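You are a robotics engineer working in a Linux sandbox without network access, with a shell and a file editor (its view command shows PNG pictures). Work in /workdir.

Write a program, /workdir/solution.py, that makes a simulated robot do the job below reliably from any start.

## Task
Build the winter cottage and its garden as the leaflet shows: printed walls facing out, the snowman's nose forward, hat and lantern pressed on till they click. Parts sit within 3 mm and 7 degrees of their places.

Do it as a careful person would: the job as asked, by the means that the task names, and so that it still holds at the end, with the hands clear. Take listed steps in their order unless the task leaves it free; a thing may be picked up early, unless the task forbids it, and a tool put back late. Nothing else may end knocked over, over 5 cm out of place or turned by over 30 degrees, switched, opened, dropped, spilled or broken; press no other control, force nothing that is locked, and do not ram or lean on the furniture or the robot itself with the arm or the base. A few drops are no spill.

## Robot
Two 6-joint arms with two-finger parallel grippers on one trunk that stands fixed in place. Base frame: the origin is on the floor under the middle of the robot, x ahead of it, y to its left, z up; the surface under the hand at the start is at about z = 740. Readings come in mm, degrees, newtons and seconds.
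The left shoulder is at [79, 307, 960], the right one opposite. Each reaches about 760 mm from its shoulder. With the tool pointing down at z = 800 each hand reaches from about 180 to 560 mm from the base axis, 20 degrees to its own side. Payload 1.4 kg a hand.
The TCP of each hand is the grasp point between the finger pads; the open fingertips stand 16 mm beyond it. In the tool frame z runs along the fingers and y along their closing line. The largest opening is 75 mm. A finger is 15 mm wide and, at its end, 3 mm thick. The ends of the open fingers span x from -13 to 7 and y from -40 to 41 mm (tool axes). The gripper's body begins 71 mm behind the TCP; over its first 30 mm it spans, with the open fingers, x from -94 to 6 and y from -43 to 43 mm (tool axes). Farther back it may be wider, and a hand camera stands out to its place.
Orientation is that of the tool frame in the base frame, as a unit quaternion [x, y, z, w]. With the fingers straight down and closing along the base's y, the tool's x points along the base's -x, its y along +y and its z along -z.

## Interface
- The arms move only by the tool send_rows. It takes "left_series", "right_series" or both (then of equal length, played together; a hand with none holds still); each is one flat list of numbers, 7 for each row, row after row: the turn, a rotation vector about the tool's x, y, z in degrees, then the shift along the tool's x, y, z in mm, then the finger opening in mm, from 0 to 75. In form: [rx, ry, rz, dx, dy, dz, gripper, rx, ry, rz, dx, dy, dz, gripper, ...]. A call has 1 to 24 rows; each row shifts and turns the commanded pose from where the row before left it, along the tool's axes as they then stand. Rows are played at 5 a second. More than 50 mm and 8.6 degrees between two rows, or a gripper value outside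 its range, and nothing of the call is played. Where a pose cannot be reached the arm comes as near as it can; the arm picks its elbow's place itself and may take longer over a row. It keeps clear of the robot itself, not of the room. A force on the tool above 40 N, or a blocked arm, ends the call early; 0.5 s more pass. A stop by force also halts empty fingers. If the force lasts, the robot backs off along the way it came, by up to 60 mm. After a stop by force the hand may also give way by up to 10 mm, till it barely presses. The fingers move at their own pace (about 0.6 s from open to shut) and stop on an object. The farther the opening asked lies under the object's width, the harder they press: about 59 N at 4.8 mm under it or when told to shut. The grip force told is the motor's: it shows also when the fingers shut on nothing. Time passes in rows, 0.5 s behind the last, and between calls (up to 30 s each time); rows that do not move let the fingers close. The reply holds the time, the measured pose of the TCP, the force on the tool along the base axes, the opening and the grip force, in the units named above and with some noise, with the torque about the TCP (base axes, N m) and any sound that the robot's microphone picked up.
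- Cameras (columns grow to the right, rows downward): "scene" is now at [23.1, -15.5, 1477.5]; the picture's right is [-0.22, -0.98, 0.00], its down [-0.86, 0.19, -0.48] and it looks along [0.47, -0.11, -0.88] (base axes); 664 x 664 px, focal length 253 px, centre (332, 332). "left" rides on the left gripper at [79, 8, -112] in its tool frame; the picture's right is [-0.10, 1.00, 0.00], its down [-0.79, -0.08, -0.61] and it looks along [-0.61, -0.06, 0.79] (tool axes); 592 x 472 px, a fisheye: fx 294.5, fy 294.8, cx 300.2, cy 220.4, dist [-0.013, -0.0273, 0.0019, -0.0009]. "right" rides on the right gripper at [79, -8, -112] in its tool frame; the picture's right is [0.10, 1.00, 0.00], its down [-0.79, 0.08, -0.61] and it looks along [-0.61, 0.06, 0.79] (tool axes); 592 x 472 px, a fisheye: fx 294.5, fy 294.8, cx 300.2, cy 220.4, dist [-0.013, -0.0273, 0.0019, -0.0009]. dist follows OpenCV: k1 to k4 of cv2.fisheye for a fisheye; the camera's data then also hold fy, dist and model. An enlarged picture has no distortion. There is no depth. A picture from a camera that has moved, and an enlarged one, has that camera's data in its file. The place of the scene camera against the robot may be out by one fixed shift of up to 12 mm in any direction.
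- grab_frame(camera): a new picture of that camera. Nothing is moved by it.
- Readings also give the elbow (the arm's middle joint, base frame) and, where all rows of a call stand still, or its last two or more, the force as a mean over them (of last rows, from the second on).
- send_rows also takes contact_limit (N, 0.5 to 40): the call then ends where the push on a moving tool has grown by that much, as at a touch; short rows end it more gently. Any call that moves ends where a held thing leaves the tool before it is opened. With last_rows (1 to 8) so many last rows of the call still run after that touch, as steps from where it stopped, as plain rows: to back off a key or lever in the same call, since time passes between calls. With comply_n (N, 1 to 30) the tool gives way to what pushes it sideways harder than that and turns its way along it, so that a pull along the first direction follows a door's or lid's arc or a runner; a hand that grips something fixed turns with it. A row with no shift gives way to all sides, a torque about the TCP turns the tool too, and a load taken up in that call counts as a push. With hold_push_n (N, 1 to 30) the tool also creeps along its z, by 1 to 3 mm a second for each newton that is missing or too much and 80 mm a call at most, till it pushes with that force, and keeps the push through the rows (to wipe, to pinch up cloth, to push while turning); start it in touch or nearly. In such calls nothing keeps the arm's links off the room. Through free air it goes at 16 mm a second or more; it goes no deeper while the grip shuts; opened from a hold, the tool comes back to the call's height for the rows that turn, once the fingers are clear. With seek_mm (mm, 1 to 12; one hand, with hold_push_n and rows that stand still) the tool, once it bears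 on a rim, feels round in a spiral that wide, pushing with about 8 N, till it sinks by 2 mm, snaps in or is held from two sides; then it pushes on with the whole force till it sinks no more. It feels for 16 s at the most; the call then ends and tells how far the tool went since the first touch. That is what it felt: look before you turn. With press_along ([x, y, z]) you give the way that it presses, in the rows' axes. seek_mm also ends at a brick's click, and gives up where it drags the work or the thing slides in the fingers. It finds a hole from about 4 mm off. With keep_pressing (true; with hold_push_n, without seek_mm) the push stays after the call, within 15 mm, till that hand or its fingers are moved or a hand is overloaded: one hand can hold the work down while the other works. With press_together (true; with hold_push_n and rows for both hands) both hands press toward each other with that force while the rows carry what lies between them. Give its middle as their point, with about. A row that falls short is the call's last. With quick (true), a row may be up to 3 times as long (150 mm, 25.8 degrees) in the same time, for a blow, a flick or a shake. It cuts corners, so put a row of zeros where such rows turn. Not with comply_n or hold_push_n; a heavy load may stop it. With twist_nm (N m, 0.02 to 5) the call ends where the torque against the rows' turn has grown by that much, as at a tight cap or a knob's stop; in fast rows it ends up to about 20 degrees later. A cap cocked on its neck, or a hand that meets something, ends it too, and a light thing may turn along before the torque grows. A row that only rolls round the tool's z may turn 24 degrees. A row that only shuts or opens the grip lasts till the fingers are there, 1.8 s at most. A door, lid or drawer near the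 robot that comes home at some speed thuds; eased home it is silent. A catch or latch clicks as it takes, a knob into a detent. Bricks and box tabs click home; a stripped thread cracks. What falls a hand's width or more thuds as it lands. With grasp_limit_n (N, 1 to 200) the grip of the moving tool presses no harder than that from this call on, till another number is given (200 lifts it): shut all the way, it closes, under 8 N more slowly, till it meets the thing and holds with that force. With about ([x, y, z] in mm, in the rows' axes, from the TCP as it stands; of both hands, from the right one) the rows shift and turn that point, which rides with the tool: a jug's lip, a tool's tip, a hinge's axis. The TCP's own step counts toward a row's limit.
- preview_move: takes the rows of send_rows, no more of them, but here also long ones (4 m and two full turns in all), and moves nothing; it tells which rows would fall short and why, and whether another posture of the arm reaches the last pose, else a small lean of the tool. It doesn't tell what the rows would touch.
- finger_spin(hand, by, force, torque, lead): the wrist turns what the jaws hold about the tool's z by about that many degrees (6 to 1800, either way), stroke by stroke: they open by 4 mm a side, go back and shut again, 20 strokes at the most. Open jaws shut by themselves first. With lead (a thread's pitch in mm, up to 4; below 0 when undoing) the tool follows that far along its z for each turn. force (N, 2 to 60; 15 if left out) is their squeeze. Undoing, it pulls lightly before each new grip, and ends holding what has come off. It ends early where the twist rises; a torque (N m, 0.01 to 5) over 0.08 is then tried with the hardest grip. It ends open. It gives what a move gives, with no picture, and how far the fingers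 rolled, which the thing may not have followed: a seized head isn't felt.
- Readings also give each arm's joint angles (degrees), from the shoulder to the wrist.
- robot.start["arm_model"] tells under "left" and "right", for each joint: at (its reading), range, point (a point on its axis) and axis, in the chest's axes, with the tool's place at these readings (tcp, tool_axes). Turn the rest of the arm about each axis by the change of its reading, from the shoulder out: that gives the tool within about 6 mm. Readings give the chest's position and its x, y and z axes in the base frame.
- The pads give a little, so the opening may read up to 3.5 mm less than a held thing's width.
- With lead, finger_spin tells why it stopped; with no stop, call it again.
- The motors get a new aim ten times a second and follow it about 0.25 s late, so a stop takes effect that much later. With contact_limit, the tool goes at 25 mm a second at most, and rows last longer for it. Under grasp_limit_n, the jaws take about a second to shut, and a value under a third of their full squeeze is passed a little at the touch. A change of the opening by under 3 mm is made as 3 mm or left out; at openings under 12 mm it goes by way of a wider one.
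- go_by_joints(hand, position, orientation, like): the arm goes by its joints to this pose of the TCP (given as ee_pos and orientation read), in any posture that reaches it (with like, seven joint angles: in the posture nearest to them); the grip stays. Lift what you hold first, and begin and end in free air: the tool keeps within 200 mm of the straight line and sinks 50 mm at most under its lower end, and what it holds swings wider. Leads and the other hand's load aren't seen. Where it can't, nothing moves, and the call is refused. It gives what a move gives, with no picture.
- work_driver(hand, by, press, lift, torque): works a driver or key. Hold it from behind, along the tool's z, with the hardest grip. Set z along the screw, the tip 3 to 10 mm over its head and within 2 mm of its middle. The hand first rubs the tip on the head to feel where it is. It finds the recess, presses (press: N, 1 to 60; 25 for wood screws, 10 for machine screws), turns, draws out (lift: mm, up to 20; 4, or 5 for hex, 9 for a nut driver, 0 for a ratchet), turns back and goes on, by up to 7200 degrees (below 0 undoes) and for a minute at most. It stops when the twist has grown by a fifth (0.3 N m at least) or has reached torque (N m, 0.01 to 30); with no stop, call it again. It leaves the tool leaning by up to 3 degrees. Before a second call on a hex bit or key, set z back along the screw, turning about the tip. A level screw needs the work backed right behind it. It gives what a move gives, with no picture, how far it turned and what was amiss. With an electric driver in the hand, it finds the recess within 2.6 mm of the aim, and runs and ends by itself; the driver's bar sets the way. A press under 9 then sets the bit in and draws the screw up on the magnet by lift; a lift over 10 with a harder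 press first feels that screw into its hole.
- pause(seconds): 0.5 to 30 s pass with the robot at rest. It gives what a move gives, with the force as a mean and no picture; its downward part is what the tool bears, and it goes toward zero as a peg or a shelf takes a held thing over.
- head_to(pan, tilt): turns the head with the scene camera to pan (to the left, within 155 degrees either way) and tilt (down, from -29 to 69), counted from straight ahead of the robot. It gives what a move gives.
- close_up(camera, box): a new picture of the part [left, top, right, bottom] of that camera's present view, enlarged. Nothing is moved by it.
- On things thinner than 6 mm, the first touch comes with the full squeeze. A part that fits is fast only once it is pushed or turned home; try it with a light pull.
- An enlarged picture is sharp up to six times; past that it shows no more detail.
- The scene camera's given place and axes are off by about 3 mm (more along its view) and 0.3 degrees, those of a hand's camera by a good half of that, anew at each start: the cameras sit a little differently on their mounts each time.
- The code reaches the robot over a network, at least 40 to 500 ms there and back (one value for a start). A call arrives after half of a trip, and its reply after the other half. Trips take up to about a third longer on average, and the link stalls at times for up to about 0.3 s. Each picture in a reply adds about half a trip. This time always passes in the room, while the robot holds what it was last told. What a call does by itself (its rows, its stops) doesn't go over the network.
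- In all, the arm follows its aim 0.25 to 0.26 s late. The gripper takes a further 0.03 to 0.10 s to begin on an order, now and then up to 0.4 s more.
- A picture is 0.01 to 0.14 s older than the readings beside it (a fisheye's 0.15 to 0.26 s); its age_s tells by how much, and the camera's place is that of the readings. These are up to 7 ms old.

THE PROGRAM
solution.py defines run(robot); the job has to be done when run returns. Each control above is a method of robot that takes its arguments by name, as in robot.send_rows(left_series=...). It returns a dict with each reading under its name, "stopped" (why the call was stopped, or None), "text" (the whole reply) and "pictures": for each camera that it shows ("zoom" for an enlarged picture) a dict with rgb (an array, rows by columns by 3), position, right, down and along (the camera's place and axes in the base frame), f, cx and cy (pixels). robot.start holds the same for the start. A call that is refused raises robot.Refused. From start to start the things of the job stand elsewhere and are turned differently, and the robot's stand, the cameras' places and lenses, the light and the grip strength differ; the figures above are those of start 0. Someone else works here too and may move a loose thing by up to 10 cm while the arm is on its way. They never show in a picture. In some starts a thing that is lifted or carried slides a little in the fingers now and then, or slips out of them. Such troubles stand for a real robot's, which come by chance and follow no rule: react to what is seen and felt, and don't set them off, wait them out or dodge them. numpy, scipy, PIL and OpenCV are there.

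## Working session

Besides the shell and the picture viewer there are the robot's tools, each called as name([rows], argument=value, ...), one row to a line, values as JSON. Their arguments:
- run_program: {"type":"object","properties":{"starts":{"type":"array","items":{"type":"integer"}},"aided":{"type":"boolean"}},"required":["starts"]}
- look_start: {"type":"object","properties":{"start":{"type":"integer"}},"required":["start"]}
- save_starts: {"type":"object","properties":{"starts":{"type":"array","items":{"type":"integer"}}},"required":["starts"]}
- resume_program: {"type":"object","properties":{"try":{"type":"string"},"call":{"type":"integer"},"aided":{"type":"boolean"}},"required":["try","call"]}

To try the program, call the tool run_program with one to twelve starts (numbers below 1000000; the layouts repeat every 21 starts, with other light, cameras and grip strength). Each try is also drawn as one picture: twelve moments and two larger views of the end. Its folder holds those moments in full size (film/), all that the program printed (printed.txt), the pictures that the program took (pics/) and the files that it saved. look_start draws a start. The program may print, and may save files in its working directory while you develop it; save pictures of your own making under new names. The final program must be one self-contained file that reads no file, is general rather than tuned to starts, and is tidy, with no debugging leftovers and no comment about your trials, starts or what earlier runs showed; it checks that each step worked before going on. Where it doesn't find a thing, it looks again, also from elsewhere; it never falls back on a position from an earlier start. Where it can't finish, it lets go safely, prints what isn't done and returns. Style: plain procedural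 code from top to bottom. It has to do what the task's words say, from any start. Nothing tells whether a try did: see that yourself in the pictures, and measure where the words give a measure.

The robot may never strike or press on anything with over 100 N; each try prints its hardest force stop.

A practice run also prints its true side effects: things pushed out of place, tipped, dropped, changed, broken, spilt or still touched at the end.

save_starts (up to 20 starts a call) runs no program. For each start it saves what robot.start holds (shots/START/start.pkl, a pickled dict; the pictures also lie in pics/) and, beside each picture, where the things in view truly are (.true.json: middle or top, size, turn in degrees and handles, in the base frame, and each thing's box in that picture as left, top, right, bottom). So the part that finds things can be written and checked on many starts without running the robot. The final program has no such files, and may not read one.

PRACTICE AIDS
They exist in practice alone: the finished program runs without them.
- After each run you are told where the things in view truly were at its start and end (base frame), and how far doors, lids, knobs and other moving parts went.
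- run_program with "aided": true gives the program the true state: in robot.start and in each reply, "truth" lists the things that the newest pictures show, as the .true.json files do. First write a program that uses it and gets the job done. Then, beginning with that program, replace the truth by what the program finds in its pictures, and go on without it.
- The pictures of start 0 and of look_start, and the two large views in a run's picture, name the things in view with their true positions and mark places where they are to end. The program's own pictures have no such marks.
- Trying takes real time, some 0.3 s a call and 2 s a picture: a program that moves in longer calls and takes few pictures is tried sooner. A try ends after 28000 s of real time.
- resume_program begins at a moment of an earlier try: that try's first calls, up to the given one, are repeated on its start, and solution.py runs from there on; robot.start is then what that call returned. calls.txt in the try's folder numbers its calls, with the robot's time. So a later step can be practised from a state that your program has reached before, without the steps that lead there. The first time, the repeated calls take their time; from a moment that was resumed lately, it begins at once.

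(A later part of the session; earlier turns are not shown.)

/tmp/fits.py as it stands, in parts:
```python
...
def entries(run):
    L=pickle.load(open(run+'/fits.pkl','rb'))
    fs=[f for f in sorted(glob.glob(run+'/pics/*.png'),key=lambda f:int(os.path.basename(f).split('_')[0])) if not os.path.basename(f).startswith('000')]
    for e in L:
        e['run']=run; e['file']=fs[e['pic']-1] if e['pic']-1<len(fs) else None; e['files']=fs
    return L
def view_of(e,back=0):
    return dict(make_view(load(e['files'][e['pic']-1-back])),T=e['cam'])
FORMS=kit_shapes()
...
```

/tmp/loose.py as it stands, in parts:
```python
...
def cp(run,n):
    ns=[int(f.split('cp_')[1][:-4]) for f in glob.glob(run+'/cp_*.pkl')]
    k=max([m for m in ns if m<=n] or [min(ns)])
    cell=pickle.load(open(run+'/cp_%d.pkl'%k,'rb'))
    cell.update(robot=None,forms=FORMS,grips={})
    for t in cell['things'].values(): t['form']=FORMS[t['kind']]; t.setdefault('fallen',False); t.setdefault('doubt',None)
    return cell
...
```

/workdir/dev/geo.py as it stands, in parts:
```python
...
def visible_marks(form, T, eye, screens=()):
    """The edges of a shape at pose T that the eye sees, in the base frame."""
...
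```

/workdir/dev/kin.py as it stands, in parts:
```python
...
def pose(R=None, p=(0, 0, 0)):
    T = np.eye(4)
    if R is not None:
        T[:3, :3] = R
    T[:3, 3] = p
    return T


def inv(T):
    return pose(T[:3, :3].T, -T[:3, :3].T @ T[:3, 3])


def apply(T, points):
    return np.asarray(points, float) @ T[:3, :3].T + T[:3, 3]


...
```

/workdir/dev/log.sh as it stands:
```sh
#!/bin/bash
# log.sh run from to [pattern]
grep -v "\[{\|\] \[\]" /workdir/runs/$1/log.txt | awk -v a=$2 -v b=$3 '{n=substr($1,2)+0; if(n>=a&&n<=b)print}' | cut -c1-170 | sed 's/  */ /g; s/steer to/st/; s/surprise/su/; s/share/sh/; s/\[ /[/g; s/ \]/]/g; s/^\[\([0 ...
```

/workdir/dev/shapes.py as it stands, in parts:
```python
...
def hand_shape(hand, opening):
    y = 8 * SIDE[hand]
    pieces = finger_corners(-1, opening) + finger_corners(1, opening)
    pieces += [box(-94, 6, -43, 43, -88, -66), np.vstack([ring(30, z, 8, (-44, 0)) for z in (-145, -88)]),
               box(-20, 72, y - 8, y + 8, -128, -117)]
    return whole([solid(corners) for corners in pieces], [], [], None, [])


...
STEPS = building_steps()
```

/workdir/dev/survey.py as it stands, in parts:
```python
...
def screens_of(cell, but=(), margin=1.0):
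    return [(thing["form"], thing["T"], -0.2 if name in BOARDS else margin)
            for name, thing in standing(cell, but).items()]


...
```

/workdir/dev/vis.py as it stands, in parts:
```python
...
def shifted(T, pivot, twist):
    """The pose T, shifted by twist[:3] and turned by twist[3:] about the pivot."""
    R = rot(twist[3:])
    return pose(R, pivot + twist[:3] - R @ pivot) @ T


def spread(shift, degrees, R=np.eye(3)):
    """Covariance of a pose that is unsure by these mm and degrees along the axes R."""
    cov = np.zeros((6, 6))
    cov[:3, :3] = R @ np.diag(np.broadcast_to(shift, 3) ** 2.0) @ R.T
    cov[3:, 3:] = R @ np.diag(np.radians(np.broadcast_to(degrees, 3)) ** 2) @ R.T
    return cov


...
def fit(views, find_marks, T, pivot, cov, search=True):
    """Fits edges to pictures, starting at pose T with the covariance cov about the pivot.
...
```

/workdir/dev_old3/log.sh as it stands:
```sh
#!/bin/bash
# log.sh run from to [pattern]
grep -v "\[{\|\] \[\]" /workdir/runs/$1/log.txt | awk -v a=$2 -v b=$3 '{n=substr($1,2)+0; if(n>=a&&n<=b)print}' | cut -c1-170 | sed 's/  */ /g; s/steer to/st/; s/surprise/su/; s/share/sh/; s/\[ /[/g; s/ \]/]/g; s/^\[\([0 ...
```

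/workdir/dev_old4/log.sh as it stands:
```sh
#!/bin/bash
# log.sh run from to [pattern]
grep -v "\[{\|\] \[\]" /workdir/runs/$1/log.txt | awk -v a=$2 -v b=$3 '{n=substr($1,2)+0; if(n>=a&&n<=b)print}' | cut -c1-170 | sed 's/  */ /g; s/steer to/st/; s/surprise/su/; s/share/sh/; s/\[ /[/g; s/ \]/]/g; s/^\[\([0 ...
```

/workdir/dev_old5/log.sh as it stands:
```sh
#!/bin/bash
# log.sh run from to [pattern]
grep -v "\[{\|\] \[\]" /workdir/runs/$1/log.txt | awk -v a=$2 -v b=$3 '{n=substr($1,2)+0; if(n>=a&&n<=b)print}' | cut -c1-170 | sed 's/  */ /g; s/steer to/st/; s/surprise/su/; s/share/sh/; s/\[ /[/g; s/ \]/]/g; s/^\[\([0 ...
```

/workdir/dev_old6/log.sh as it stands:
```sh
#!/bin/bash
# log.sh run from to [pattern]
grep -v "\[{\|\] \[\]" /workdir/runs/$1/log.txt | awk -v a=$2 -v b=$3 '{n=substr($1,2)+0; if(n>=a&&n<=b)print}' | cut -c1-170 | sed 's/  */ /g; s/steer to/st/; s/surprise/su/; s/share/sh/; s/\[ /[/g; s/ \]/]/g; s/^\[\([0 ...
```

View /workdir/pics/a.png

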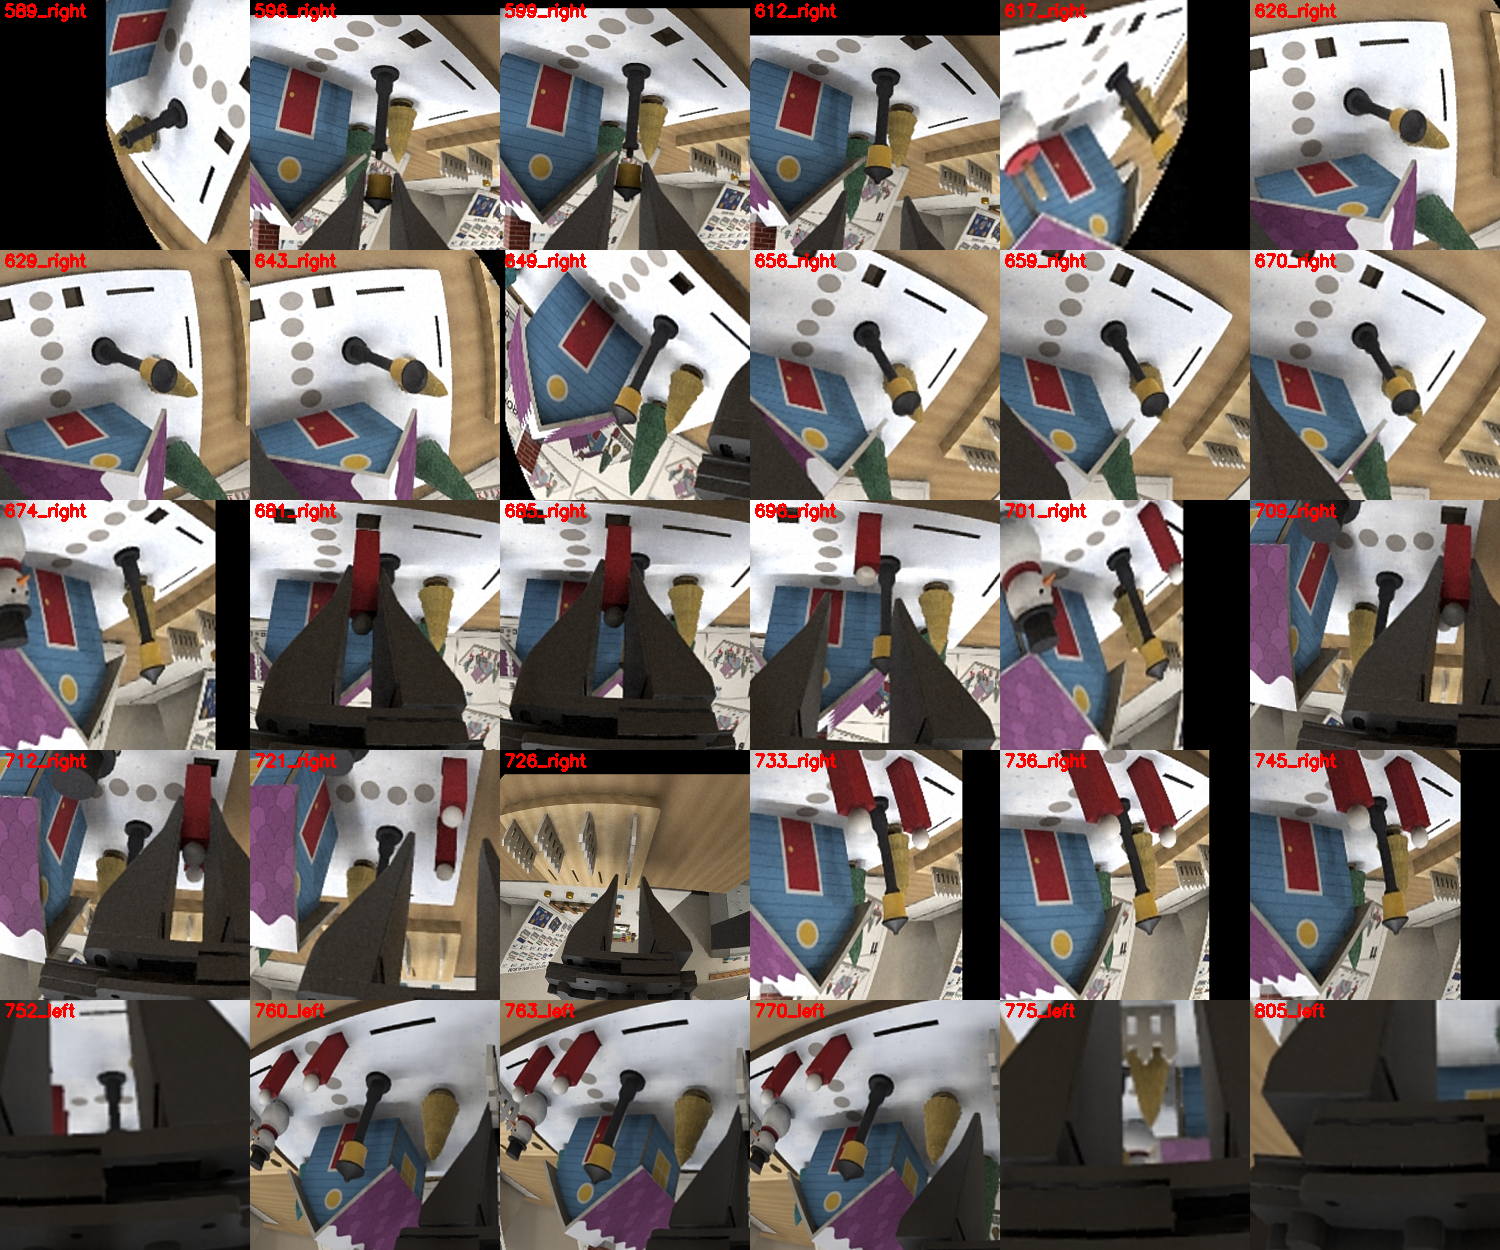

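```bash
cd /workdir; python3 /tmp/crop.py 030_start39 758 890 420 -32 800 75; cp pics/a.png pics/b.png; python3 /tmp/crop.py 030_start45 690 830 364 -27 800 75; python3 - <<'EOF'
import cv2,numpy as np
a=cv2.imread('/workdir/pics/b.png'); b=cv2.imread('/workdir/pics/a.png')
cv2.imwrite('/workdir/pics/a.png',np.vstack([a,b]))
EOF
dev/log.sh 030_start39 716 770 | grep -v "fit\|vs" | cut -c1-150
```

```text
21
25
716 CHECKPOINT fence 3 cpu 82 MB 228
716 plan fence 3 left goal 3.4 [14. 43. 92. 41. 71. -77.]
721 inch 0.94 [0.5 0.4 -0.6 0.2 0.1 0.]
722 gripped fence 3 2.7 33.8
725 ASTRAY left wanted [53.6 60.3 52.8 48.8 76. -40.6] off [-0.1 0. -1. 0.3 0.3 0.2] 5.9
731 inch 2.77 [0.3 2.7 -0.4 0.1 0. 0.2]
732 inch 1.74 [-0.9 1.5 -0.2 -0. 0.2 0.] asked [0. 0. -0.45 0. -0.61 -0.35] got [-0.08 -0.05 -0.06 0.01 -0.71 -0.3]
733 inch 2.36 [1.8 -1.3 0.7 -0.1 0.1 0.1] asked [0. 0. -0.43 0. 0. 0.14] got [-0.1 -0.01 -1.04 0.08 -0.01 0.1]
734 inch 0.81 [0.4 0.7 -0.1 -0.1 0.3 -0.] asked [0. 0.15 0.52 0. -0.18 0.] got [-0.15 0.25 0.4 0.23 -0.39 -0.2]
735 dip to [2.5 2.2 11.5 -4. 5.] off [1.3 1.6 10.2]
735 touch -1.3 trim [0.5 0.1 -1.2]
736 st [0. 0. 4.] off [-0.4 -0.6 2.4] [-7.2, 7.3, 0.5] 2.7
737 st [-0.2 -0.3 -2.] off [-0.8 0.4 -0.3] [-4.1, 3.9, 5.7] 2.7
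737 IN fence 3 attempt 0 high -0.3
742 check fence 3 shift 0.7 angle 0.2 True
742 RESULT fence 3 True
743 CHECKPOINT fence 4 cpu 83 MB 228
743 plan fence 4 left goal 1.7 [17. 53. 73. 51. 80. -75.]
745 ASTRAY left wanted [18.3 47.9 73.3 53.9 79.8 -75.4] off [0.2 -0.7 -0.2 0.5 0.1 -0.] 6.8
750 inch 0.73 [0.4 0.3 -0.5 -0.1 0.1 0.]
751 gripped fence 4 2.7 33.5
758 inch 1.40 [0.6 1.2 -0.2 -0.1 0. 0.1]
759 inch 1.48 [-0.8 -1.2 0. -0.2 0.1 -0.3] asked [0. -0.17 0. 0. -0.45 -0.5] got [0.17 -0.27 0.19 -0.23 -0.53 -0.8]
760 inch 0.26 [0.2 -0. 0.1 -0.1 -0. -0.1] asked [0. 0. 0. 0. 0.48 0.49] got [0. -0.03 -0.02 -0. 0.5 0.4]
761 dip to [2.5 2.2 11.5 -4. 5.] off [1.7 2. 9.4]
761 touch -2.1 trim [0.9 0.1 -1.8]
762 inch 1.41 [-0.3 1.4 -0.2 0. 0.1 0.1]
763 inch 0.87 [-0.2 0.7 0.1 -0. 0.1 -0.4] asked [0. -0.17 0. 0. -0.44 -1.37] got [-0.06 -0.29 0.09 -0.03 -0.4 -1.29]
764 dip to [2.5 2.2 11.5 -4. 5.] off [1.1 -0.1 11.1]
765 st [0. 0. 4.] off [1.5 -1.1 1.5] [-3.7, 4.1, 0.6] 2.7
766 st [0.8 -0.5 -2.] off [1. -0.9 -0.] [1.3, -0.1, 5.7] 2.7
766 IN fence 4 attempt 0 high -0.0
```

View /workdir/pics/a.png

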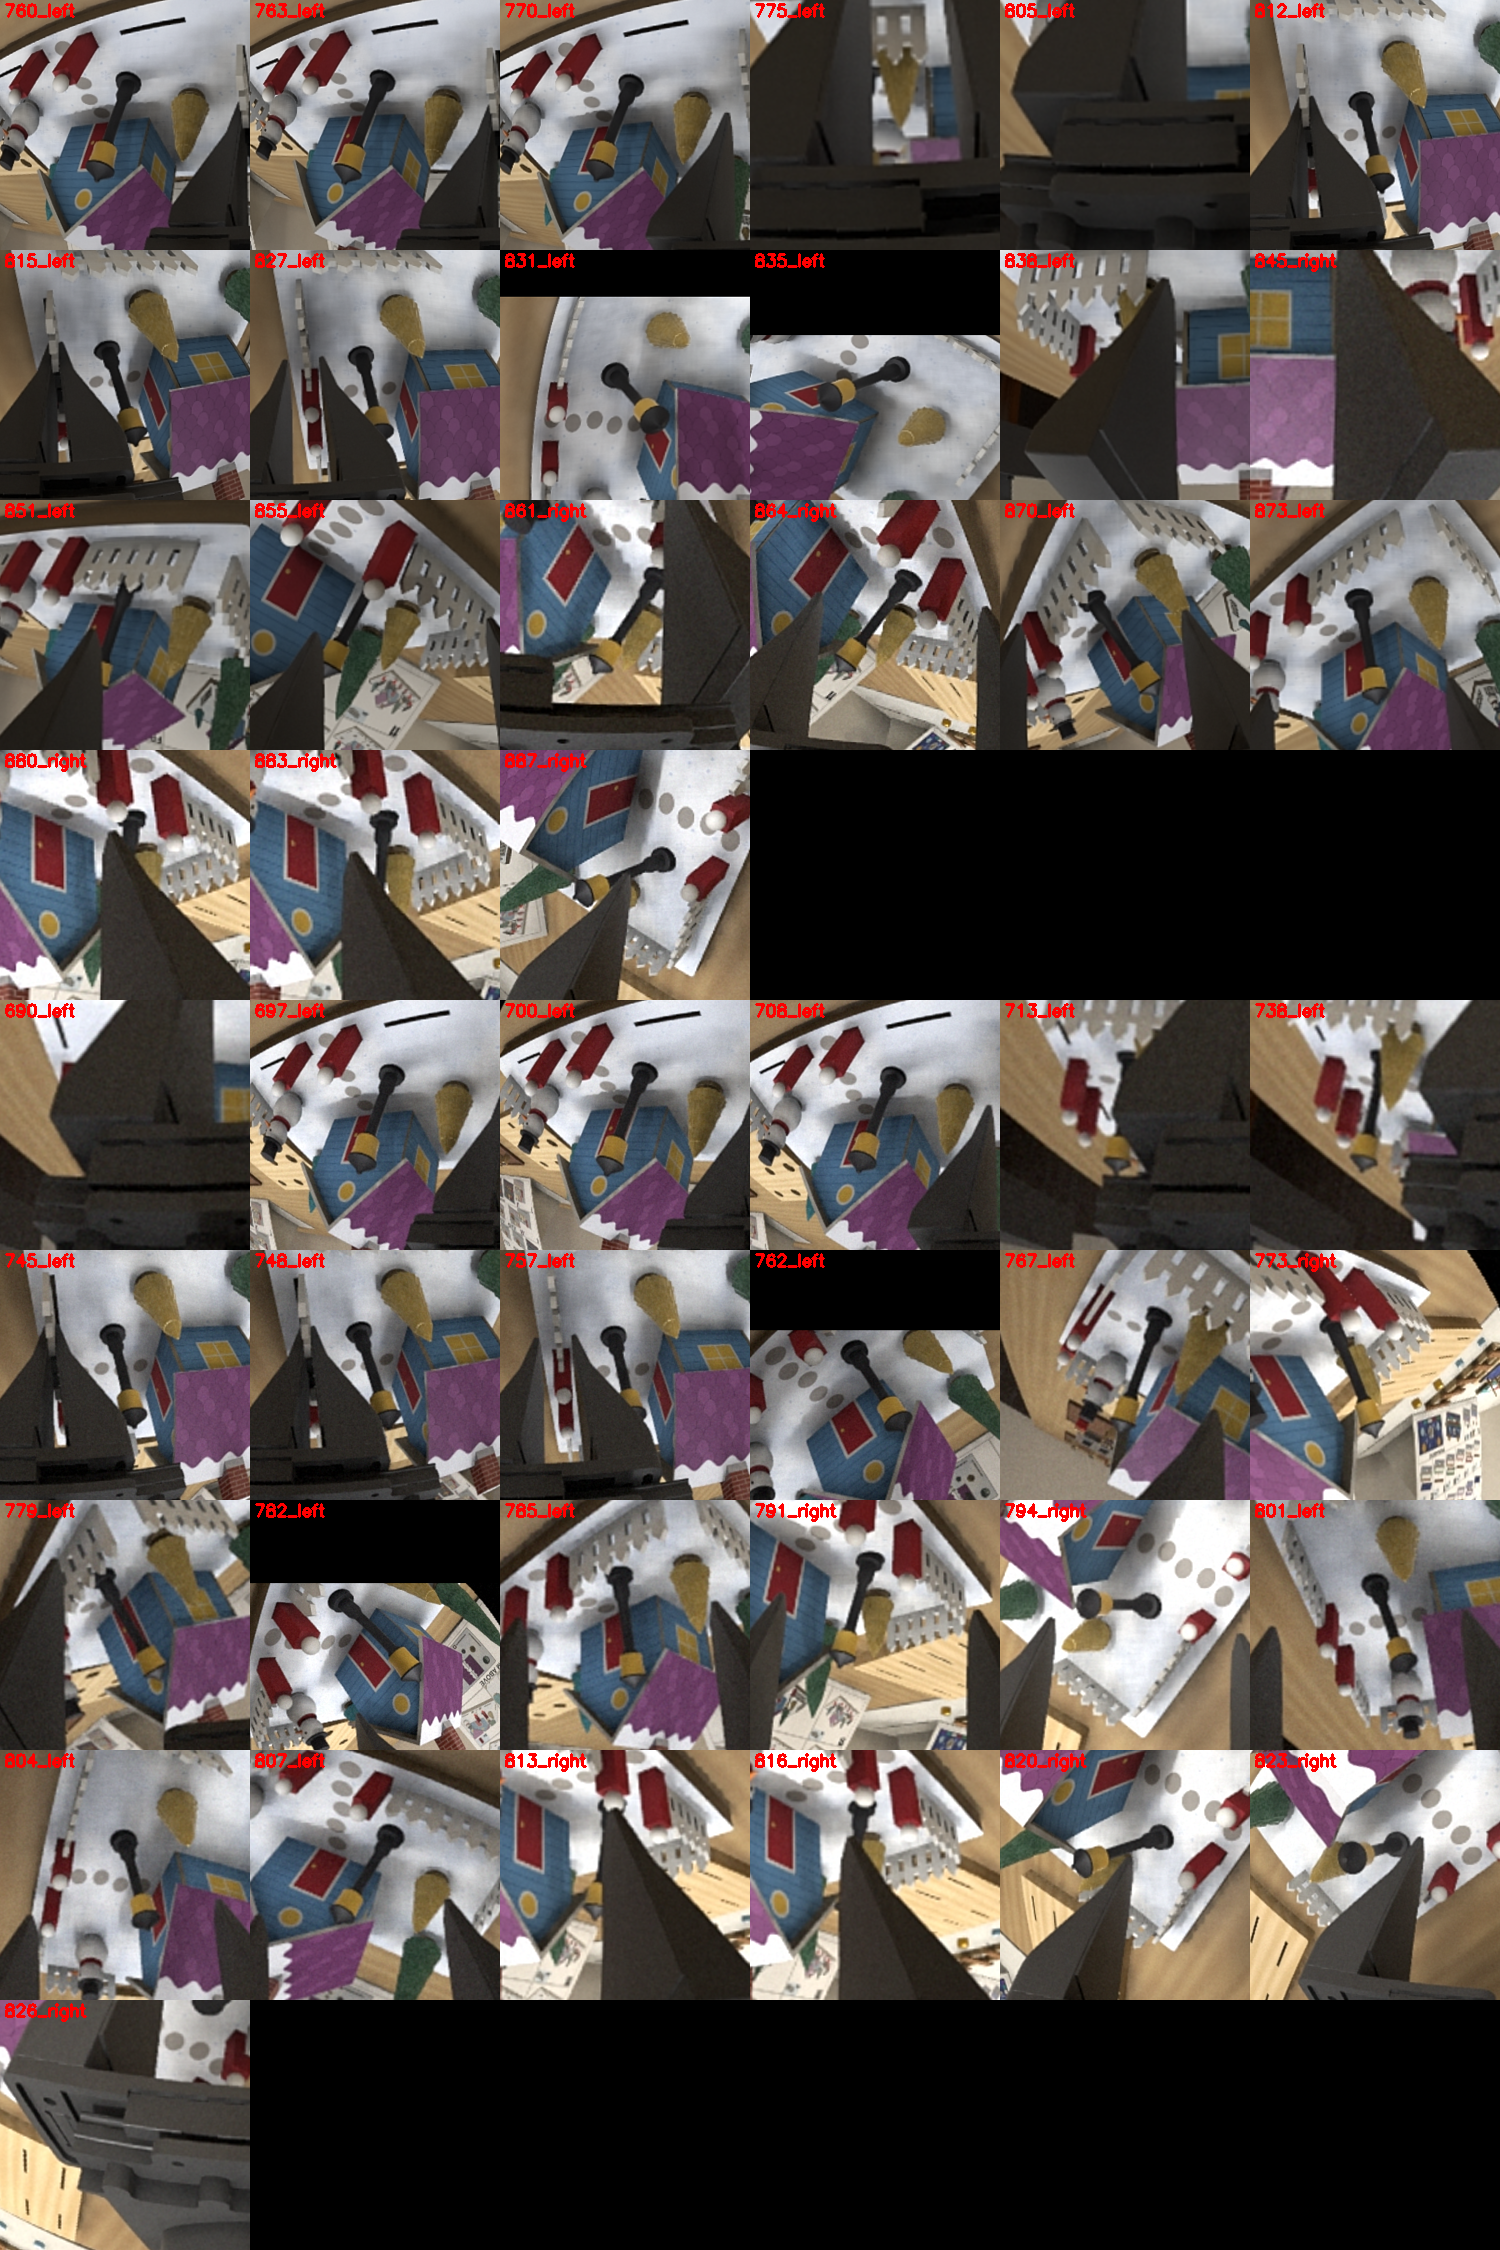

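```bash
cd /workdir; cat /tmp/fits.py; cat dev/dev.py | sed -n 40,134p
```

```text
exec(open('/workdir/dev/lib.py').read())
def entries(run):
    L=pickle.load(open(run+'/fits.pkl','rb'))
    fs=[f for f in sorted(glob.glob(run+'/pics/*.png'),key=lambda f:int(os.path.basename(f).split('_')[0])) if not os.path.basename(f).startswith('000')]
    for e in L:
        e['run']=run; e['file']=fs[e['pic']-1] if e['pic']-1<len(fs) else None; e['files']=fs
    return L
def view_of(e,back=0):
    return dict(make_view(load(e['files'][e['pic']-1-back])),T=e['cam'])
FORMS=kit_shapes()
def say(*a): pass
    versus(tag.replace("held ", ""), form, T)
    view = views[-1]
    im = view["rgb"].astype(np.uint8)[..., ::-1].copy()
    for u, v in project(view, visible_marks(form, T, view["T"][:3, 3], screens)[:, :3]):
        if 0 <= u < im.shape[1] - 1 and 0 <= v < im.shape[0] - 1: cv2.circle(im, (int(u * 8), int(v * 8)), 7, (0, 255, 0), -1, cv2.LINE_AA, 3)
    cv2.putText(im, "%d %s %.2f" % (DEV["n"], tag, found["share"]), (5, 22), 0, 0.7, (255, 0, 255), 2)
    cv2.imwrite("fit_%04d_%s.jpg" % (DEV["n"], tag.replace(" ", "_")), im, [cv2.IMWRITE_JPEG_QUALITY, 88])
    DEV["log"].append({"n": DEV["n"], "tag": tag, "T": T, "cam": view["T"], "share": found["share"], "pic": DEV["pics"], "screens": [(t[1], t[2]) for t in screens[-2:]]})


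def true_frame():
    b = DEV["base"]
    B = DEV["cell"]["things"]["base"]["T"]
    yaw = b["yaw"] + ((heading(B) - b["yaw"] + 90) // 180) * 180
    if abs(heading(B) - yaw) < 0.6: yaw = heading(B)
    return pose(turn("z", yaw), np.array(b["centre"]) + (0, 0, 9)) @ inv(B)


def versus(name, form, T):
    if "base" not in DEV or "cell" not in DEV: return
    T = true_frame() @ T
    c = apply(T, form["centre"])
    word = " ".join(w for w in name.split() if not w.isdigit()).replace(" tree", " paper tree")
    near = [t for t in DEV["truth"] if word in t["name"]]
    if not near: return
    t = min(near, key=lambda t: np.linalg.norm(c - t["centre"]))
    z = apply(T, form["corners"])[:, 2]
    say("vs", name, "true-mine", (t["centre"] - c).round(1), "tilt %d/%.0f" % (t["tilt"], np.degrees(np.arccos(min(1, T[2, 2])))),
        "yaw %d/%.0f" % (t["yaw"], heading(T)), "foot,top", (np.array(t["foot_top_z"]) - (z.min(), z.max())).round(1))


def trace_board(tag, found, arm, views, marks, pivot):
    say("fit %-18s share %.2f n %d surprise %.1f d" % (tag, found["share"], found["count"], found["surprise"]),
        found["twist"][:3].round(1), np.degrees(found["twist"][3:]).round(1))
    DEV["log"].append({"n": DEV["n"], "tag": "board " + tag, "hand": arm["hand"], "q": arm["q"], "way": arm["way"], "seat": arm["seat"], "holds": arm["holds"],
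                       "cam": views[0]["T"], "T": found["T"], "cov": found["cov"], "pivot": pivot, "share": found["share"], "twist": found["twist"], "pic": DEV["pics"]})
    if found["share"] > 0.7 and not SAVE_BASE: return
    view = views[0]
    im = view["rgb"].astype(np.uint8)[..., ::-1].copy()
    for u, v in project(view, marks(view, found["T"])[:, :3]):
        if 0 <= u < im.shape[1] - 1 and 0 <= v < im.shape[0] - 1: cv2.circle(im, (int(u * 8), int(v * 8)), 5, (0, 255, 0), -1, cv2.LINE_AA, 3)
    cv2.imwrite("fit_%04d_%s.jpg" % (DEV["n"], tag), im, [cv2.IMWRITE_JPEG_QUALITY, 88])


def trace_miss(arm, T):
    d = tool_pose(arm) @ inv(T)
    say("miss", (tool_pose(arm)[:3, 3] - T[:3, 3]).round(1), np.degrees(rotvec(d[:3, :3])).round(1))


def trace_inch(arm, miss):
    extra = ()
    if "asked" in arm: extra = ("asked", arm.pop("asked").round(2), "got", (arm["q"] - DEV["q0"]).round(2))
    DEV["q0"] = arm["q"]
    say("inch %.2f" % np.linalg.norm(miss), miss.round(1), *extra)


def checkpoint(cell, tag):
    DEV["cell"] = cell
    state = {k: v for k, v in cell.items() if k not in ("robot", "forms", "grips")}
    state["things"] = {n: {k: v for k, v in t.items() if k not in ("form", "relief")} for n, t in cell["things"].items()}
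    state["arms"] = {h: dict(a, lens=dict(a["lens"], rgb=np.broadcast_to(0, a["lens"]["rgb"].shape).shape)) for h, a in cell["arms"].items()}
    cell["robot"].pause(seconds=0.5)
    state["t"] = DEV["t"]
    pickle.dump(state, open("cp_%d.pkl" % DEV["n"], "wb"))
    pickle.dump(DEV["log"], open("fits.pkl", "wb"))
    say("CHECKPOINT", tag, "cpu %.0f" % time.process_time(), "MB", __import__("resource").getrusage(0).ru_maxrss // 1024)


def restore(robot, path, n):
    cell = pickle.load(open(path, "rb"))
    cell.update(robot=robot, forms=kit_shapes(), grips={})
    for t in cell["things"].values(): t["form"] = cell["forms"][t["kind"]]; t.setdefault("fallen", False); t.setdefault("doubt", None)
    for a in cell["arms"].values(): a["lens"]["rgb"] = np.zeros(a["lens"]["rgb"], np.uint8)
    DEV["n"] = n
    DEV["cell"] = cell
    return cell


def truth(word):
    return [{k: t[k] for k in ("name", "centre", "yaw", "tilt", "foot_top_z")} for t in DEV["truth"] or [] if word in t["name"]]


def which_start(robot):
    d = pickle.load(open("/workdir/dev/starts.pkl", "rb"))
    v = robot.start["right_ee_pos"] + robot.start["left_ee_pos"] + robot.start["head pan, tilt"]
    return min(d, key=lambda i: np.abs(np.array(d[i]) - v).sum())


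def run(robot):
    import traceback
    try:
        experiment(Spy(robot))
    except Exception:
        say("CRASH", traceback.format_exc().split("solution.py")[-1][:400])
        open("crash.txt", "w").write(traceback.format_exc())
```

```bash
cd /workdir; cat > /tmp/tilt.py <<'EOF'
exec(open('/tmp/loose.py').read())
import sys
def lamp_tilts(run,n0,n1=9999,verbose=True):
    out=[];last=None
    for e in entries(run):
        if e['tag']!='board base' or not n0<=e['n']<=n1 or e['share']<0.7: continue
        k=0
        while 'zoom' in e['files'][e['pic']-1-k]: k+=1
        view=view_of(e,k); cell=cp(run,e['n'])
        arm=cell['arms'][e['hand']]
        change=e['T']@inv(cell['things']['base']['T'])
        T0=e['T']@STEPS['lamp post'][1]
        tool=e['cam']@inv(e['seat'])
        screens=[(f,change@T,m) for f,T,m in screens_of(cell,['lamp post','lantern']+([e['holds']] if e['holds'] else []))]+[(hand_shape(e['hand'],w),tool,1.5) for w in ((4,) if e['holds'] else (20,75))]
        def marks(view,T):
            L=T@pose(None,(0,0,64))
            return np.vstack([visible_marks(FORMS['lamp post'],T,view['T'][:3,3],screens+[(FORMS['lantern'],L,0.3)]),visible_marks(FORMS['lantern'],L,view['T'][:3,3],screens)])
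        fits=[]
        for a,b in ((0,0),(6,0),(-6,0),(0,6),(0,-6)):
            T=shifted(T0,apply(T0,(0,0,8)),np.hstack([0,0,0,np.radians([a,b,0])]))
            f=fit([view],marks,T,apply(T0,(0,0,8)),spread((0.5,0.5,0.5),(4,4,0.01)))
            fits.append(f)
        f=max(fits,key=lambda f:f['share'])
        if f['count']<40 or f['share']<0.5: continue
        z=(inv(e['T'])@f['T'])[:3,2]
        print(e['n'],e['hand'],e['holds'],'sh %.2f n %d'%(f['share'],f['count']),np.degrees(z[:2]).round(1))
if __name__=='__main__':
    lamp_tilts('/workdir/runs/'+sys.argv[1],int(sys.argv[2]),int(sys.argv[3]))
EOF
python3 /tmp/tilt.py 030_start39 560 815; echo; python3 /tmp/tilt.py 030_start45 470 745
```

```text
560 right None sh 0.90 n 220 [-0.   0.2]
565 right None sh 0.96 n 53 [ 6.9 -2.5]
575 right snowman head sh 0.81 n 196 [-0.3  0.3]
578 right snowman head sh 0.84 n 198 [-0.2  0.3]
591 right None sh 0.84 n 199 [-0.1  0.3]
596 right None sh 0.92 n 218 [0.1 0.1]
604 right hat sh 0.88 n 204 [-0.4  0.1]
607 right hat sh 0.85 n 207 [-0.1  0.2]
617 right None sh 0.86 n 203 [-0.3  0.2]
629 right gate post 1 sh 0.91 n 43 [-2.3 -0.7]
642 right None sh 0.85 n 122 [-0.1  0.1]
656 right gate post 2 sh 0.75 n 157 [-1.5  0.6]
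658 right gate post 2 sh 0.80 n 97 [0.1 0.8]
667 right None sh 0.78 n 113 [1.4 0.4]
679 right fence 1 sh 0.95 n 179 [ 0.4 -0.3]
681 right fence 1 sh 0.96 n 168 [ 0.5 -0.3]
690 right None sh 0.95 n 178 [-0.3  0.2]
705 left fence 2 sh 0.92 n 220 [0.  0.3]
707 left fence 2 sh 0.94 n 221 [0.1 0.4]
714 left None sh 0.90 n 221 [-0.   0.3]
731 left fence 3 sh 0.95 n 50 [0.1 0.4]
756 left fence 4 sh 0.90 n 163 [-0.2  0. ]
758 left fence 4 sh 0.91 n 169 [0.1 0.3]
770 left None sh 0.82 n 70 [2.  0.8]
774 left None sh 0.86 n 195 [ 1.7 10. ]
778 left None sh 0.86 n 203 [ 1.6 10.1]
793 left None sh 0.90 n 88 [-0.7  6.9]
797 left None sh 0.94 n 102 [ 0.7 11.6]
806 right None sh 0.90 n 80 [1.2 9.8]
812 left None sh 0.88 n 86 [-4.8  3.4]
815 left None sh 0.91 n 188 [ 2.2 10.2]

470 left None sh 0.87 n 220 [0.3 0.3]
493 right None sh 0.91 n 167 [0.  0.4]
502 right snowman head sh 0.90 n 218 [ 0.3 -0.1]
505 right snowman head sh 0.94 n 217 [0.3 0. ]
515 right None sh 0.92 n 221 [ 0.3 -0.1]
530 right hat sh 0.83 n 203 [0.4 0. ]
533 right hat sh 0.83 n 204 [0.4 0.2]
541 right None sh 0.83 n 203 [0.4 0.1]
554 right gate post 1 sh 0.95 n 186 [-0.6  0.3]
556 right gate post 1 sh 0.92 n 167 [-1.1  0.3]
564 right None sh 0.96 n 145 [-0.3  0.2]
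577 right gate post 2 sh 0.91 n 104 [-2.2  0.8]
579 right gate post 2 sh 0.92 n 87 [-1.6  0.8]
586 right None sh 0.87 n 104 [ 7.1 -1.1]
601 right fence 1 sh 0.97 n 179 [0.1 0.3]
603 right fence 1 sh 0.97 n 173 [ 1.1 -0.5]
614 right fence 1 sh 0.98 n 183 [-0.3  0.5]
620 right fence 1 sh 0.95 n 178 [ 0.9 -0.5]
628 right None sh 0.95 n 180 [ 0.6 -0.4]
643 left fence 2 sh 0.92 n 222 [0.2 0. ]
645 left fence 2 sh 0.93 n 222 [0.5 0.4]
653 left None sh 0.87 n 217 [0.7 0.3]
690 left fence 4 sh 0.89 n 183 [0.6 0.1]
692 left fence 4 sh 0.93 n 181 [ 0.1 -0.1]
701 left None sh 0.93 n 64 [0.1 0.2]
706 left None sh 0.88 n 220 [ 4.1 11.3]
710 left None sh 0.87 n 218 [ 5.7 10.5]
716 right None sh 0.89 n 182 [ 1.8 11.4]
722 left None sh 0.74 n 102 [ 4.6 11. ]
725 left None sh 0.92 n 212 [ 4.2 11.6]
728 left None sh 0.85 n 185 [ 5.  11.4]
734 right None sh 0.89 n 116 [ 3.8 10.8]
737 right None sh 0.83 n 178 [ 3.5 10.6]
743 left None sh 0.91 n 122 [ 5.1 10.3]
```

```bash
cd /workdir/dev; cat arm.py
```

```text
# ---------------------------------------------------------------- where a hand truly is

STIFFNESS = np.array([80, 80, 80, 10, 10, 10.0])  # N m per radian
FRICTION = np.array([0.34, 0.98, 0.45, 0.5, 0.6, 0.5])  # degrees by which a turning joint trails its aim
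SCATTER = np.array([0.09, 0.1, 0.17, 0.17, 0.09, 0.09])  # degrees by which a short step goes astray
MIDDLE = np.array([450.0, 0, 760])
ERRORS = np.hstack([  # how far each unknown of an arm may be off: its stand, its camera's seat, then those of slack()
    (9, 9, 3), [0.007] * 3, [1.5] * 3, [0.004] * 3, [0.12] * 6, (1.5, 0.6, 0.7, 3.5, 1.8, 2.2), [0.3] * 4, [0.12] * 2,
    [0.07] * 3])
PASSING, OFFSETS = slice(12, 18), slice(18, 24)


def new_arm(start, hand):
    """What is known of an arm. Its joints' offsets turn the hand about the TCP of the start rather than shift it."""
    q, mixing = best_joints(start, hand), np.eye(len(ERRORS))
    arm = {"hand": hand, "q": q, "aim": q, "way": np.zeros(6), "bias": np.array([0, -0.2, 0, 0, 0, 0]), "opening": 75.0,
           "snapped": False, "t": 0.0, "width": start[hand + "_width"], "holds": None, "lens": make_view(start["pictures"][hand])}
    mixing[:3, OFFSETS] = -levers(arm, q)
    arm.update(errors=np.hstack([0 * ERRORS[:-3], -0.13, -0.07, -0.03]), doubt=mixing @ np.diag(ERRORS ** 2) @ mixing.T,
               seat=inv(forward(hand, q)) @ arm["lens"]["T"])
    return arm


def slack(hand, q, way):
    """How the links stand off their motors per unit of: passing errors, offsets, sag, and play under load and motion."""
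    points, axes, T = arm_frames(hand, q)
    lever = -np.cross(axes, apply(T, (-30, 0, -90)) - points)[:, 2]
    E = np.eye(6)
    return np.hstack([E, E, (E * lever / (300, 300, 300, 100, 100, 100))[:, 1:5], (E * np.tanh(lever / 15))[:, 3:5],
                      (E * way)[:, [0, 4, 5]]])


def stand(arm):
    return shifted(np.eye(4), MIDDLE, arm["errors"][:6])


def link_angles(arm):
    return arm["q"] + slack(arm["hand"], arm["q"], arm["way"]) @ arm["errors"][12:]


def tool_pose(arm):
    return stand(arm) @ forward(arm["hand"], link_angles(arm))


def camera_pose(arm):
    return tool_pose(arm) @ shifted(arm["seat"], arm["seat"][:3, 3], arm["errors"][6:12])


def carried(twists, start, end):
    """Twists (columns) about one point, told about another."""
    return np.vstack([twists[:3] + np.cross(twists[3:].T, end - start).T, twists[3:]])


def camera_effects(arm, pivot):
    """The twist of the hand's camera about the pivot, per unit of each unknown."""
    points, axes, T = arm_frames(arm["hand"], link_angles(arm))
    joints = np.radians(np.vstack([np.cross(axes, pivot - points).T, axes.T]))
    return np.hstack([carried(np.eye(6), MIDDLE, pivot),
                      carried(np.kron(np.eye(2), T[:3, :3]), apply(T, arm["seat"][:3, 3]), pivot),
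                      joints @ slack(arm["hand"], arm["q"], arm["way"])])


def camera_doubt(arm, pivot):
    effects = camera_effects(arm, pivot)
    return effects @ arm["doubt"] @ effects.T


def learn_errors(arm, pivot, own, found):
    """Updates an arm's unknowns from a fit of something whose place is known, but for the covariance own."""
    effects = camera_effects(arm, pivot)
    gain = arm["doubt"] @ effects.T @ np.linalg.inv(effects @ arm["doubt"] @ effects.T + own)
    rest = np.eye(len(ERRORS)) - gain @ effects
    doubt = rest @ arm["doubt"] @ rest.T + gain @ (found["cov"] + own) @ gain.T
    arm["errors"], arm["doubt"] = arm["errors"] - gain @ found["twist"], (doubt + doubt.T) / 2


def note_reply(arm, reply):
    """Takes in new readings; the passing errors fade with the way gone."""
    q = best_joints(reply, arm["hand"])
    step = q - arm["q"]
    kept = np.ones(len(ERRORS))
    kept[PASSING] = np.exp(-np.linalg.norm(step) / 60) * np.where(np.abs(step) > 0.1, 0.9, 1)
    arm["errors"] = kept * arm["errors"]
    arm["doubt"] = arm["doubt"] * np.outer(kept, kept) + np.diag((1 - kept ** 2) * ERRORS ** 2)
    arm["q"], arm["width"], arm["t"] = q, reply[arm["hand"] + "_width"], reply["t"]
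    arm["snapped"] = arm["snapped"] or "snap" in reply["text"]


# ---------------------------------------------------------------- moving

class Dropped(Exception):
    """The part that a hand held has left it."""


def sync_command(cell, arm):
    """Sets the arm's command to where the arm stands."""
    T, arm["aim"] = forward(arm["hand"], arm["q"]), arm["q"]
    try:
        note_reply(arm, cell["robot"].go_by_joints(
            hand=arm["hand"], position=T[:3, 3].tolist(), like=np.insert(arm["q"], 2, 0).tolist(),
            orientation=Rotation.from_matrix(T[:3, :3]).as_quat().tolist()))
    except cell["robot"].Refused as refusal:
        say("REFUSED", refusal)
        print("the %s arm's command wasn't set anew: %s" % (arm["hand"], refusal))


def send_aims(cell, arm, aims, **options):
    """Sends the motors through these aims, a row or more for each. Returns why it was stopped, or None."""
    hand, rows = arm["hand"], []
    for aim in aims:
        for n in range(1, 60):
            poses = [forward(hand, q) for q in np.linspace(arm["aim"], aim, n + 1)]
            steps = [inv(a) @ b for a, b in zip(poses, poses[1:])]
            steps = np.array([np.hstack([np.degrees(rotvec(step[:3, :3])), step[:3, 3]]) for step in steps])
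            if np.linalg.norm(steps[:, :3], axis=1).max() < 8.5 and np.linalg.norm(steps[:, 3:], axis=1).max() < 49:
                break
        rows += [step + [float(arm["opening"])] for step in steps.tolist()]
        arm["aim"] = aim
    for part in np.array_split(np.array(rows), (len(rows) + 23) // 24):
        reply = cell["robot"].send_rows(**{hand + "_series": part.ravel().tolist()}, **options)
        note_reply(arm, reply)
        if reply["stopped"]:
            sync_command(cell, arm)
            if "left the tool" in reply["stopped"]:
                note_reply(arm, cell["robot"].pause(seconds=1.5))
            else:
                cell["stops"] += 1
        if arm["holds"] and arm["opening"] == 0 and arm["width"] < 1.2:
            raise Dropped
        if reply["stopped"]:
            return reply["stopped"]
    return None


def levers(arm, q, spot=(0, 0, 0)):
    """How a spot, given in the tool's axes, moves per degree of each joint."""
    points, axes, T = arm_frames(arm["hand"], q)
    return np.radians(np.cross(axes, apply(T, spot) - points)).T


def play(cell, arm, links, pushes=None, spot=(0, 0, 0), again=True):
    """Moves through these link angles. The aims lead by the joints' friction, and by what the pushes (N) need.

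    A move without pushes is a free one: it ends at rest, and teaches how far each joint stays off its aim hereabouts.
    Where it ends far off, a row has fallen short: the command is then set anew, and the rest is tried again.
    """
    at, way, motors, bias = link_angles(arm), arm["way"], arm["q"], arm["bias"]
    span = np.abs(np.array(links) - at).max(0)
    moved = span > (0.1, 0.05, 0.05, 0.05, 0.05, 0.05)
    first = (links[min(2, len(links) - 1)] - at) * moved
    aims = [motors + bias + 0.7 * FRICTION * np.sign(first) * (np.abs(first) > 0.05)] if pushes is None else []
    stretch, since, was = np.zeros(6), motors, way
    for k, q in enumerate(links):
        step = (q - at) * (np.abs(q - at) > 0.03) * moved
        back = step * stretch < 0
        stretch, since, was = step + stretch * ~back, np.where(back, motors, since), np.where(back, way, was)
        way, at = np.where(step != 0, np.sign(step), way), at + step
        motors = at - slack(arm["hand"], at, way) @ arm["errors"][12:]
        aims.append(motors + bias + np.sign(stretch) * FRICTION)
        if pushes is not None:
            aims[-1] = aims[-1] + np.degrees(np.degrees(pushes[k] @ levers(arm, at, spot)) / 1000 / STIFFNESS)
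    lead = aims[-1]
    if pushes is None:
        aims += [lead, motors + bias]
    stopped = send_aims(cell, arm, np.clip(aims, JOINT_RANGE[:, 0] + 0.5, JOINT_RANGE[:, 1] - 0.5))
    step, lag = arm["q"] - since, lead - arm["q"]
    arm["way"] = np.clip(was + step * (np.abs(step) > 0.05) / 0.13, -1, 1)
    if pushes is not None or stopped:
        return stopped
    miss = inv(forward(arm["hand"], motors)) @ forward(arm["hand"], arm["q"])
    miss = max(np.linalg.norm(miss[:3, 3]), 3 * np.degrees(np.linalg.norm(rotvec(miss[:3, :3]))))
    if miss > 5.5:
        say("ASTRAY", arm["hand"], "wanted", motors.round(1), "off", (arm["q"] - motors).round(1), round(miss, 1))
        sync_command(cell, arm)
        if again:
            return play(cell, arm, np.linspace(link_angles(arm), links[-1], 5)[1:], again=False) if miss < 40 else "fell short"
    else:
        turned, slipped = step * np.sign(stretch) > SCATTER, (step * stretch <= 0) & (np.abs(step) > 0.12)
        bias = bias + 0.35 * turned * (lag - np.sign(stretch) * FRICTION - bias) - 0.4 * slipped * step
        arm["bias"] = np.clip(bias, lag - FRICTION - SCATTER, lag + FRICTION + SCATTER).clip(-1, 1)
    return None


def on_arc(arm, q, spot, rise):
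    """The link angles q, with the shoulder alone turned so that a spot on the tool rises by so many mm."""
    return q + np.eye(6)[1] * rise / levers(arm, q, spot)[2, 1]


def inch(cell, arm, T, spot, within, above=0, per_degree=0.16):
    """Brings a spot on the tool to its place in the pose T by short steps of few joints. Returns the miss that is left.

    With above, it ends that much higher, where the shoulder alone will lower it onto its place.
    """
    misses = []
    while True:
        now, q = tool_pose(arm), link_angles(arm)
        effects = np.vstack([levers(arm, q, spot), arm_frames(arm["hand"], q)[1].T])
        miss = np.hstack([apply(now, spot) - apply(T, spot), np.degrees(rotvec(now[:3, :3] @ T[:3, :3].T))])
        weights = np.diag([1, 1, 1] + [per_degree] * 3)
        if above:
            arc = effects[:, 1] / effects[2, 1]
            miss, weights[:, 2] = miss - above * arc, -weights @ arc
            weights[2, 2] = 0.16
        effects, miss = weights @ effects, weights @ miss
        trace_inch(arm, miss)
        misses.append(np.linalg.norm(miss))
        stuck = len(misses) > 2 and misses[-1] > max(2.5, 0.8 * misses[-3])
        if misses[-1] < within * (0.92 + 0.08 * len(misses)) or misses[-1] > 12 or stuck or len(misses) > 6:
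            return misses[-1]
        choices = []
        for used in np.indices((2,) * 6).reshape(6, -1).T[1:]:
            step = np.linalg.solve((effects * used).T @ (effects * used) + 0.01 * np.eye(6), -(effects * used).T @ miss)
            astray = ((effects * used * SCATTER * (1.7, 1, 1, 1, 1, 1)) ** 2).sum()
            choices.append((((miss + effects @ step) ** 2).sum() + astray, step))
        step = min(choices, key=lambda choice: choice[0])[1]
        arm["asked"] = step
        play(cell, arm, [q + step] * 2)


def eased(length):
    """Shares of a way, row by row, with a soft start and a softer end; length is counted in full steps."""
    n = int(np.ceil(length)) + 3
    k = np.arange(n)
    speeds = np.minimum(np.minimum(1, 0.45 * (k + 1)), 0.09 * (n - k) ** 1.7)
    return np.cumsum(speeds) / speeds.sum()


def between(A, B, shares, pivot=(0, 0, 0)):
    """Poses on the way from A to B; the pivot, given in their own axes, goes straight."""
    start = apply(A, pivot)
    twist = np.hstack([apply(B, pivot) - start, rotvec(B[:3, :3] @ A[:3, :3].T)])
    return np.array([shifted(A, start, share * twist) for share in shares])


def joints_for(arm, poses):
    return inverse(arm["hand"], inv(stand(arm)) @ np.array(poses))


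def follow(cell, arm, poses, pushes=None, spot=(0, 0, 0)):
    return play(cell, arm, joints_for(arm, poses), pushes, spot)


def glide(cell, arm, T, step=20.0):
    """Moves the tool straight to the pose T, by about so many mm a row."""
    A = tool_pose(arm)
    length = max(np.linalg.norm(T[:3, 3] - A[:3, 3]) / step, np.degrees(np.linalg.norm(rotvec(T[:3, :3] @ A[:3, :3].T))) / 6)
    return follow(cell, arm, between(A, T, eased(length)))


def lifted(T, dz):
    return pose(None, (0, 0, dz)) @ T


def set_fingers(cell, arm, opening, **options):
    arm["opening"] = opening
    send_aims(cell, arm, [arm["aim"]], **options)
    return arm["width"]


def route(cell, arm, T, opening, gap):
    """Link angles, row by row, that take the hand with what it holds to the pose T, by this gap over everything."""
    hand, cloud = arm["hand"], laden_cloud(cell, arm, opening)
    heights = widened(height_map(cell), 12)
    if np.linalg.norm((tool_pose(arm) - T)[:2, 3]) > 60:
        heights = np.maximum(heights, 98)
    ends = [wrist_place(hand, inv(stand(arm)) @ end) for end in (tool_pose(arm), T)]
    for swing in (0, 50, 100, 150):
        places = np.linspace(*ends, 31)
        places[:, 1] += swing * np.sin(np.linspace(0, np.pi, 31)) ** 0.7
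        for _ in range(2):
            poses = np.array([stand(arm) @ forward(hand, q) for q in joints_at(places)])
            points = placed(poses, cloud)
            lift = (height_at(heights, points) - points[..., 2]).max(1) + gap
            lift = np.maximum(gaussian_filter1d(maximum_filter1d(lift, 5), 1.0), lift).clip(0)
            places[:, 2] += np.minimum(np.maximum.accumulate(lift), np.maximum.accumulate(lift[::-1])[::-1])
        if not meets_trunk(arm, poses[2:-2], cloud[::2]).any():
            break
    places[3:-3, 1] = np.minimum(places[3:-3, 1], np.sqrt((REACH - 6) ** 2 - places[3:-3, 2] ** 2))
    rows = [ends[0]]
    for leg in (np.array([ends[0], places[0]]), places, np.array([places[-1], ends[1]])):
        steps = np.abs(np.diff(leg, axis=0))
        steps = np.maximum(np.linalg.norm(steps[:, :3] * (9, 1, 1), axis=1) / (42 if len(leg) > 2 else 25),
                           np.linalg.norm(steps[:, [0, 3, 4, 5]], axis=1) / 7.5)
        gone = np.hstack([0, np.cumsum(steps)])
        if gone[-1] > 0.02:
            rows += list(np.stack([np.interp(gone[-1] * eased(gone[-1]), gone, column) for column in leg.T], 1))
    return joints_at(np.array(rows[1:] or rows))


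def travel(cell, arm, T, opening=None):
    """Takes the hand to the pose T; after a stop it goes on higher up. Tells whether it got there."""
    if opening is not None:
        arm["opening"] = opening
    return any(not play(cell, arm, route(cell, arm, T, arm["opening"], gap)) for gap in (15, 35, 60))


def parking(hand):
    return pose(turn("z", 55 * SIDE[hand]) @ DOWN, (215, 520 * SIDE[hand], 965))


def park(cell, but=None):
    """Takes the hands out of the way."""
    for hand, arm in cell["arms"].items():
        if arm is not but and np.linalg.norm(tool_pose(arm)[:3, 3] - parking(hand)[:3, 3]) > 30:
            travel(cell, arm, parking(hand))
```

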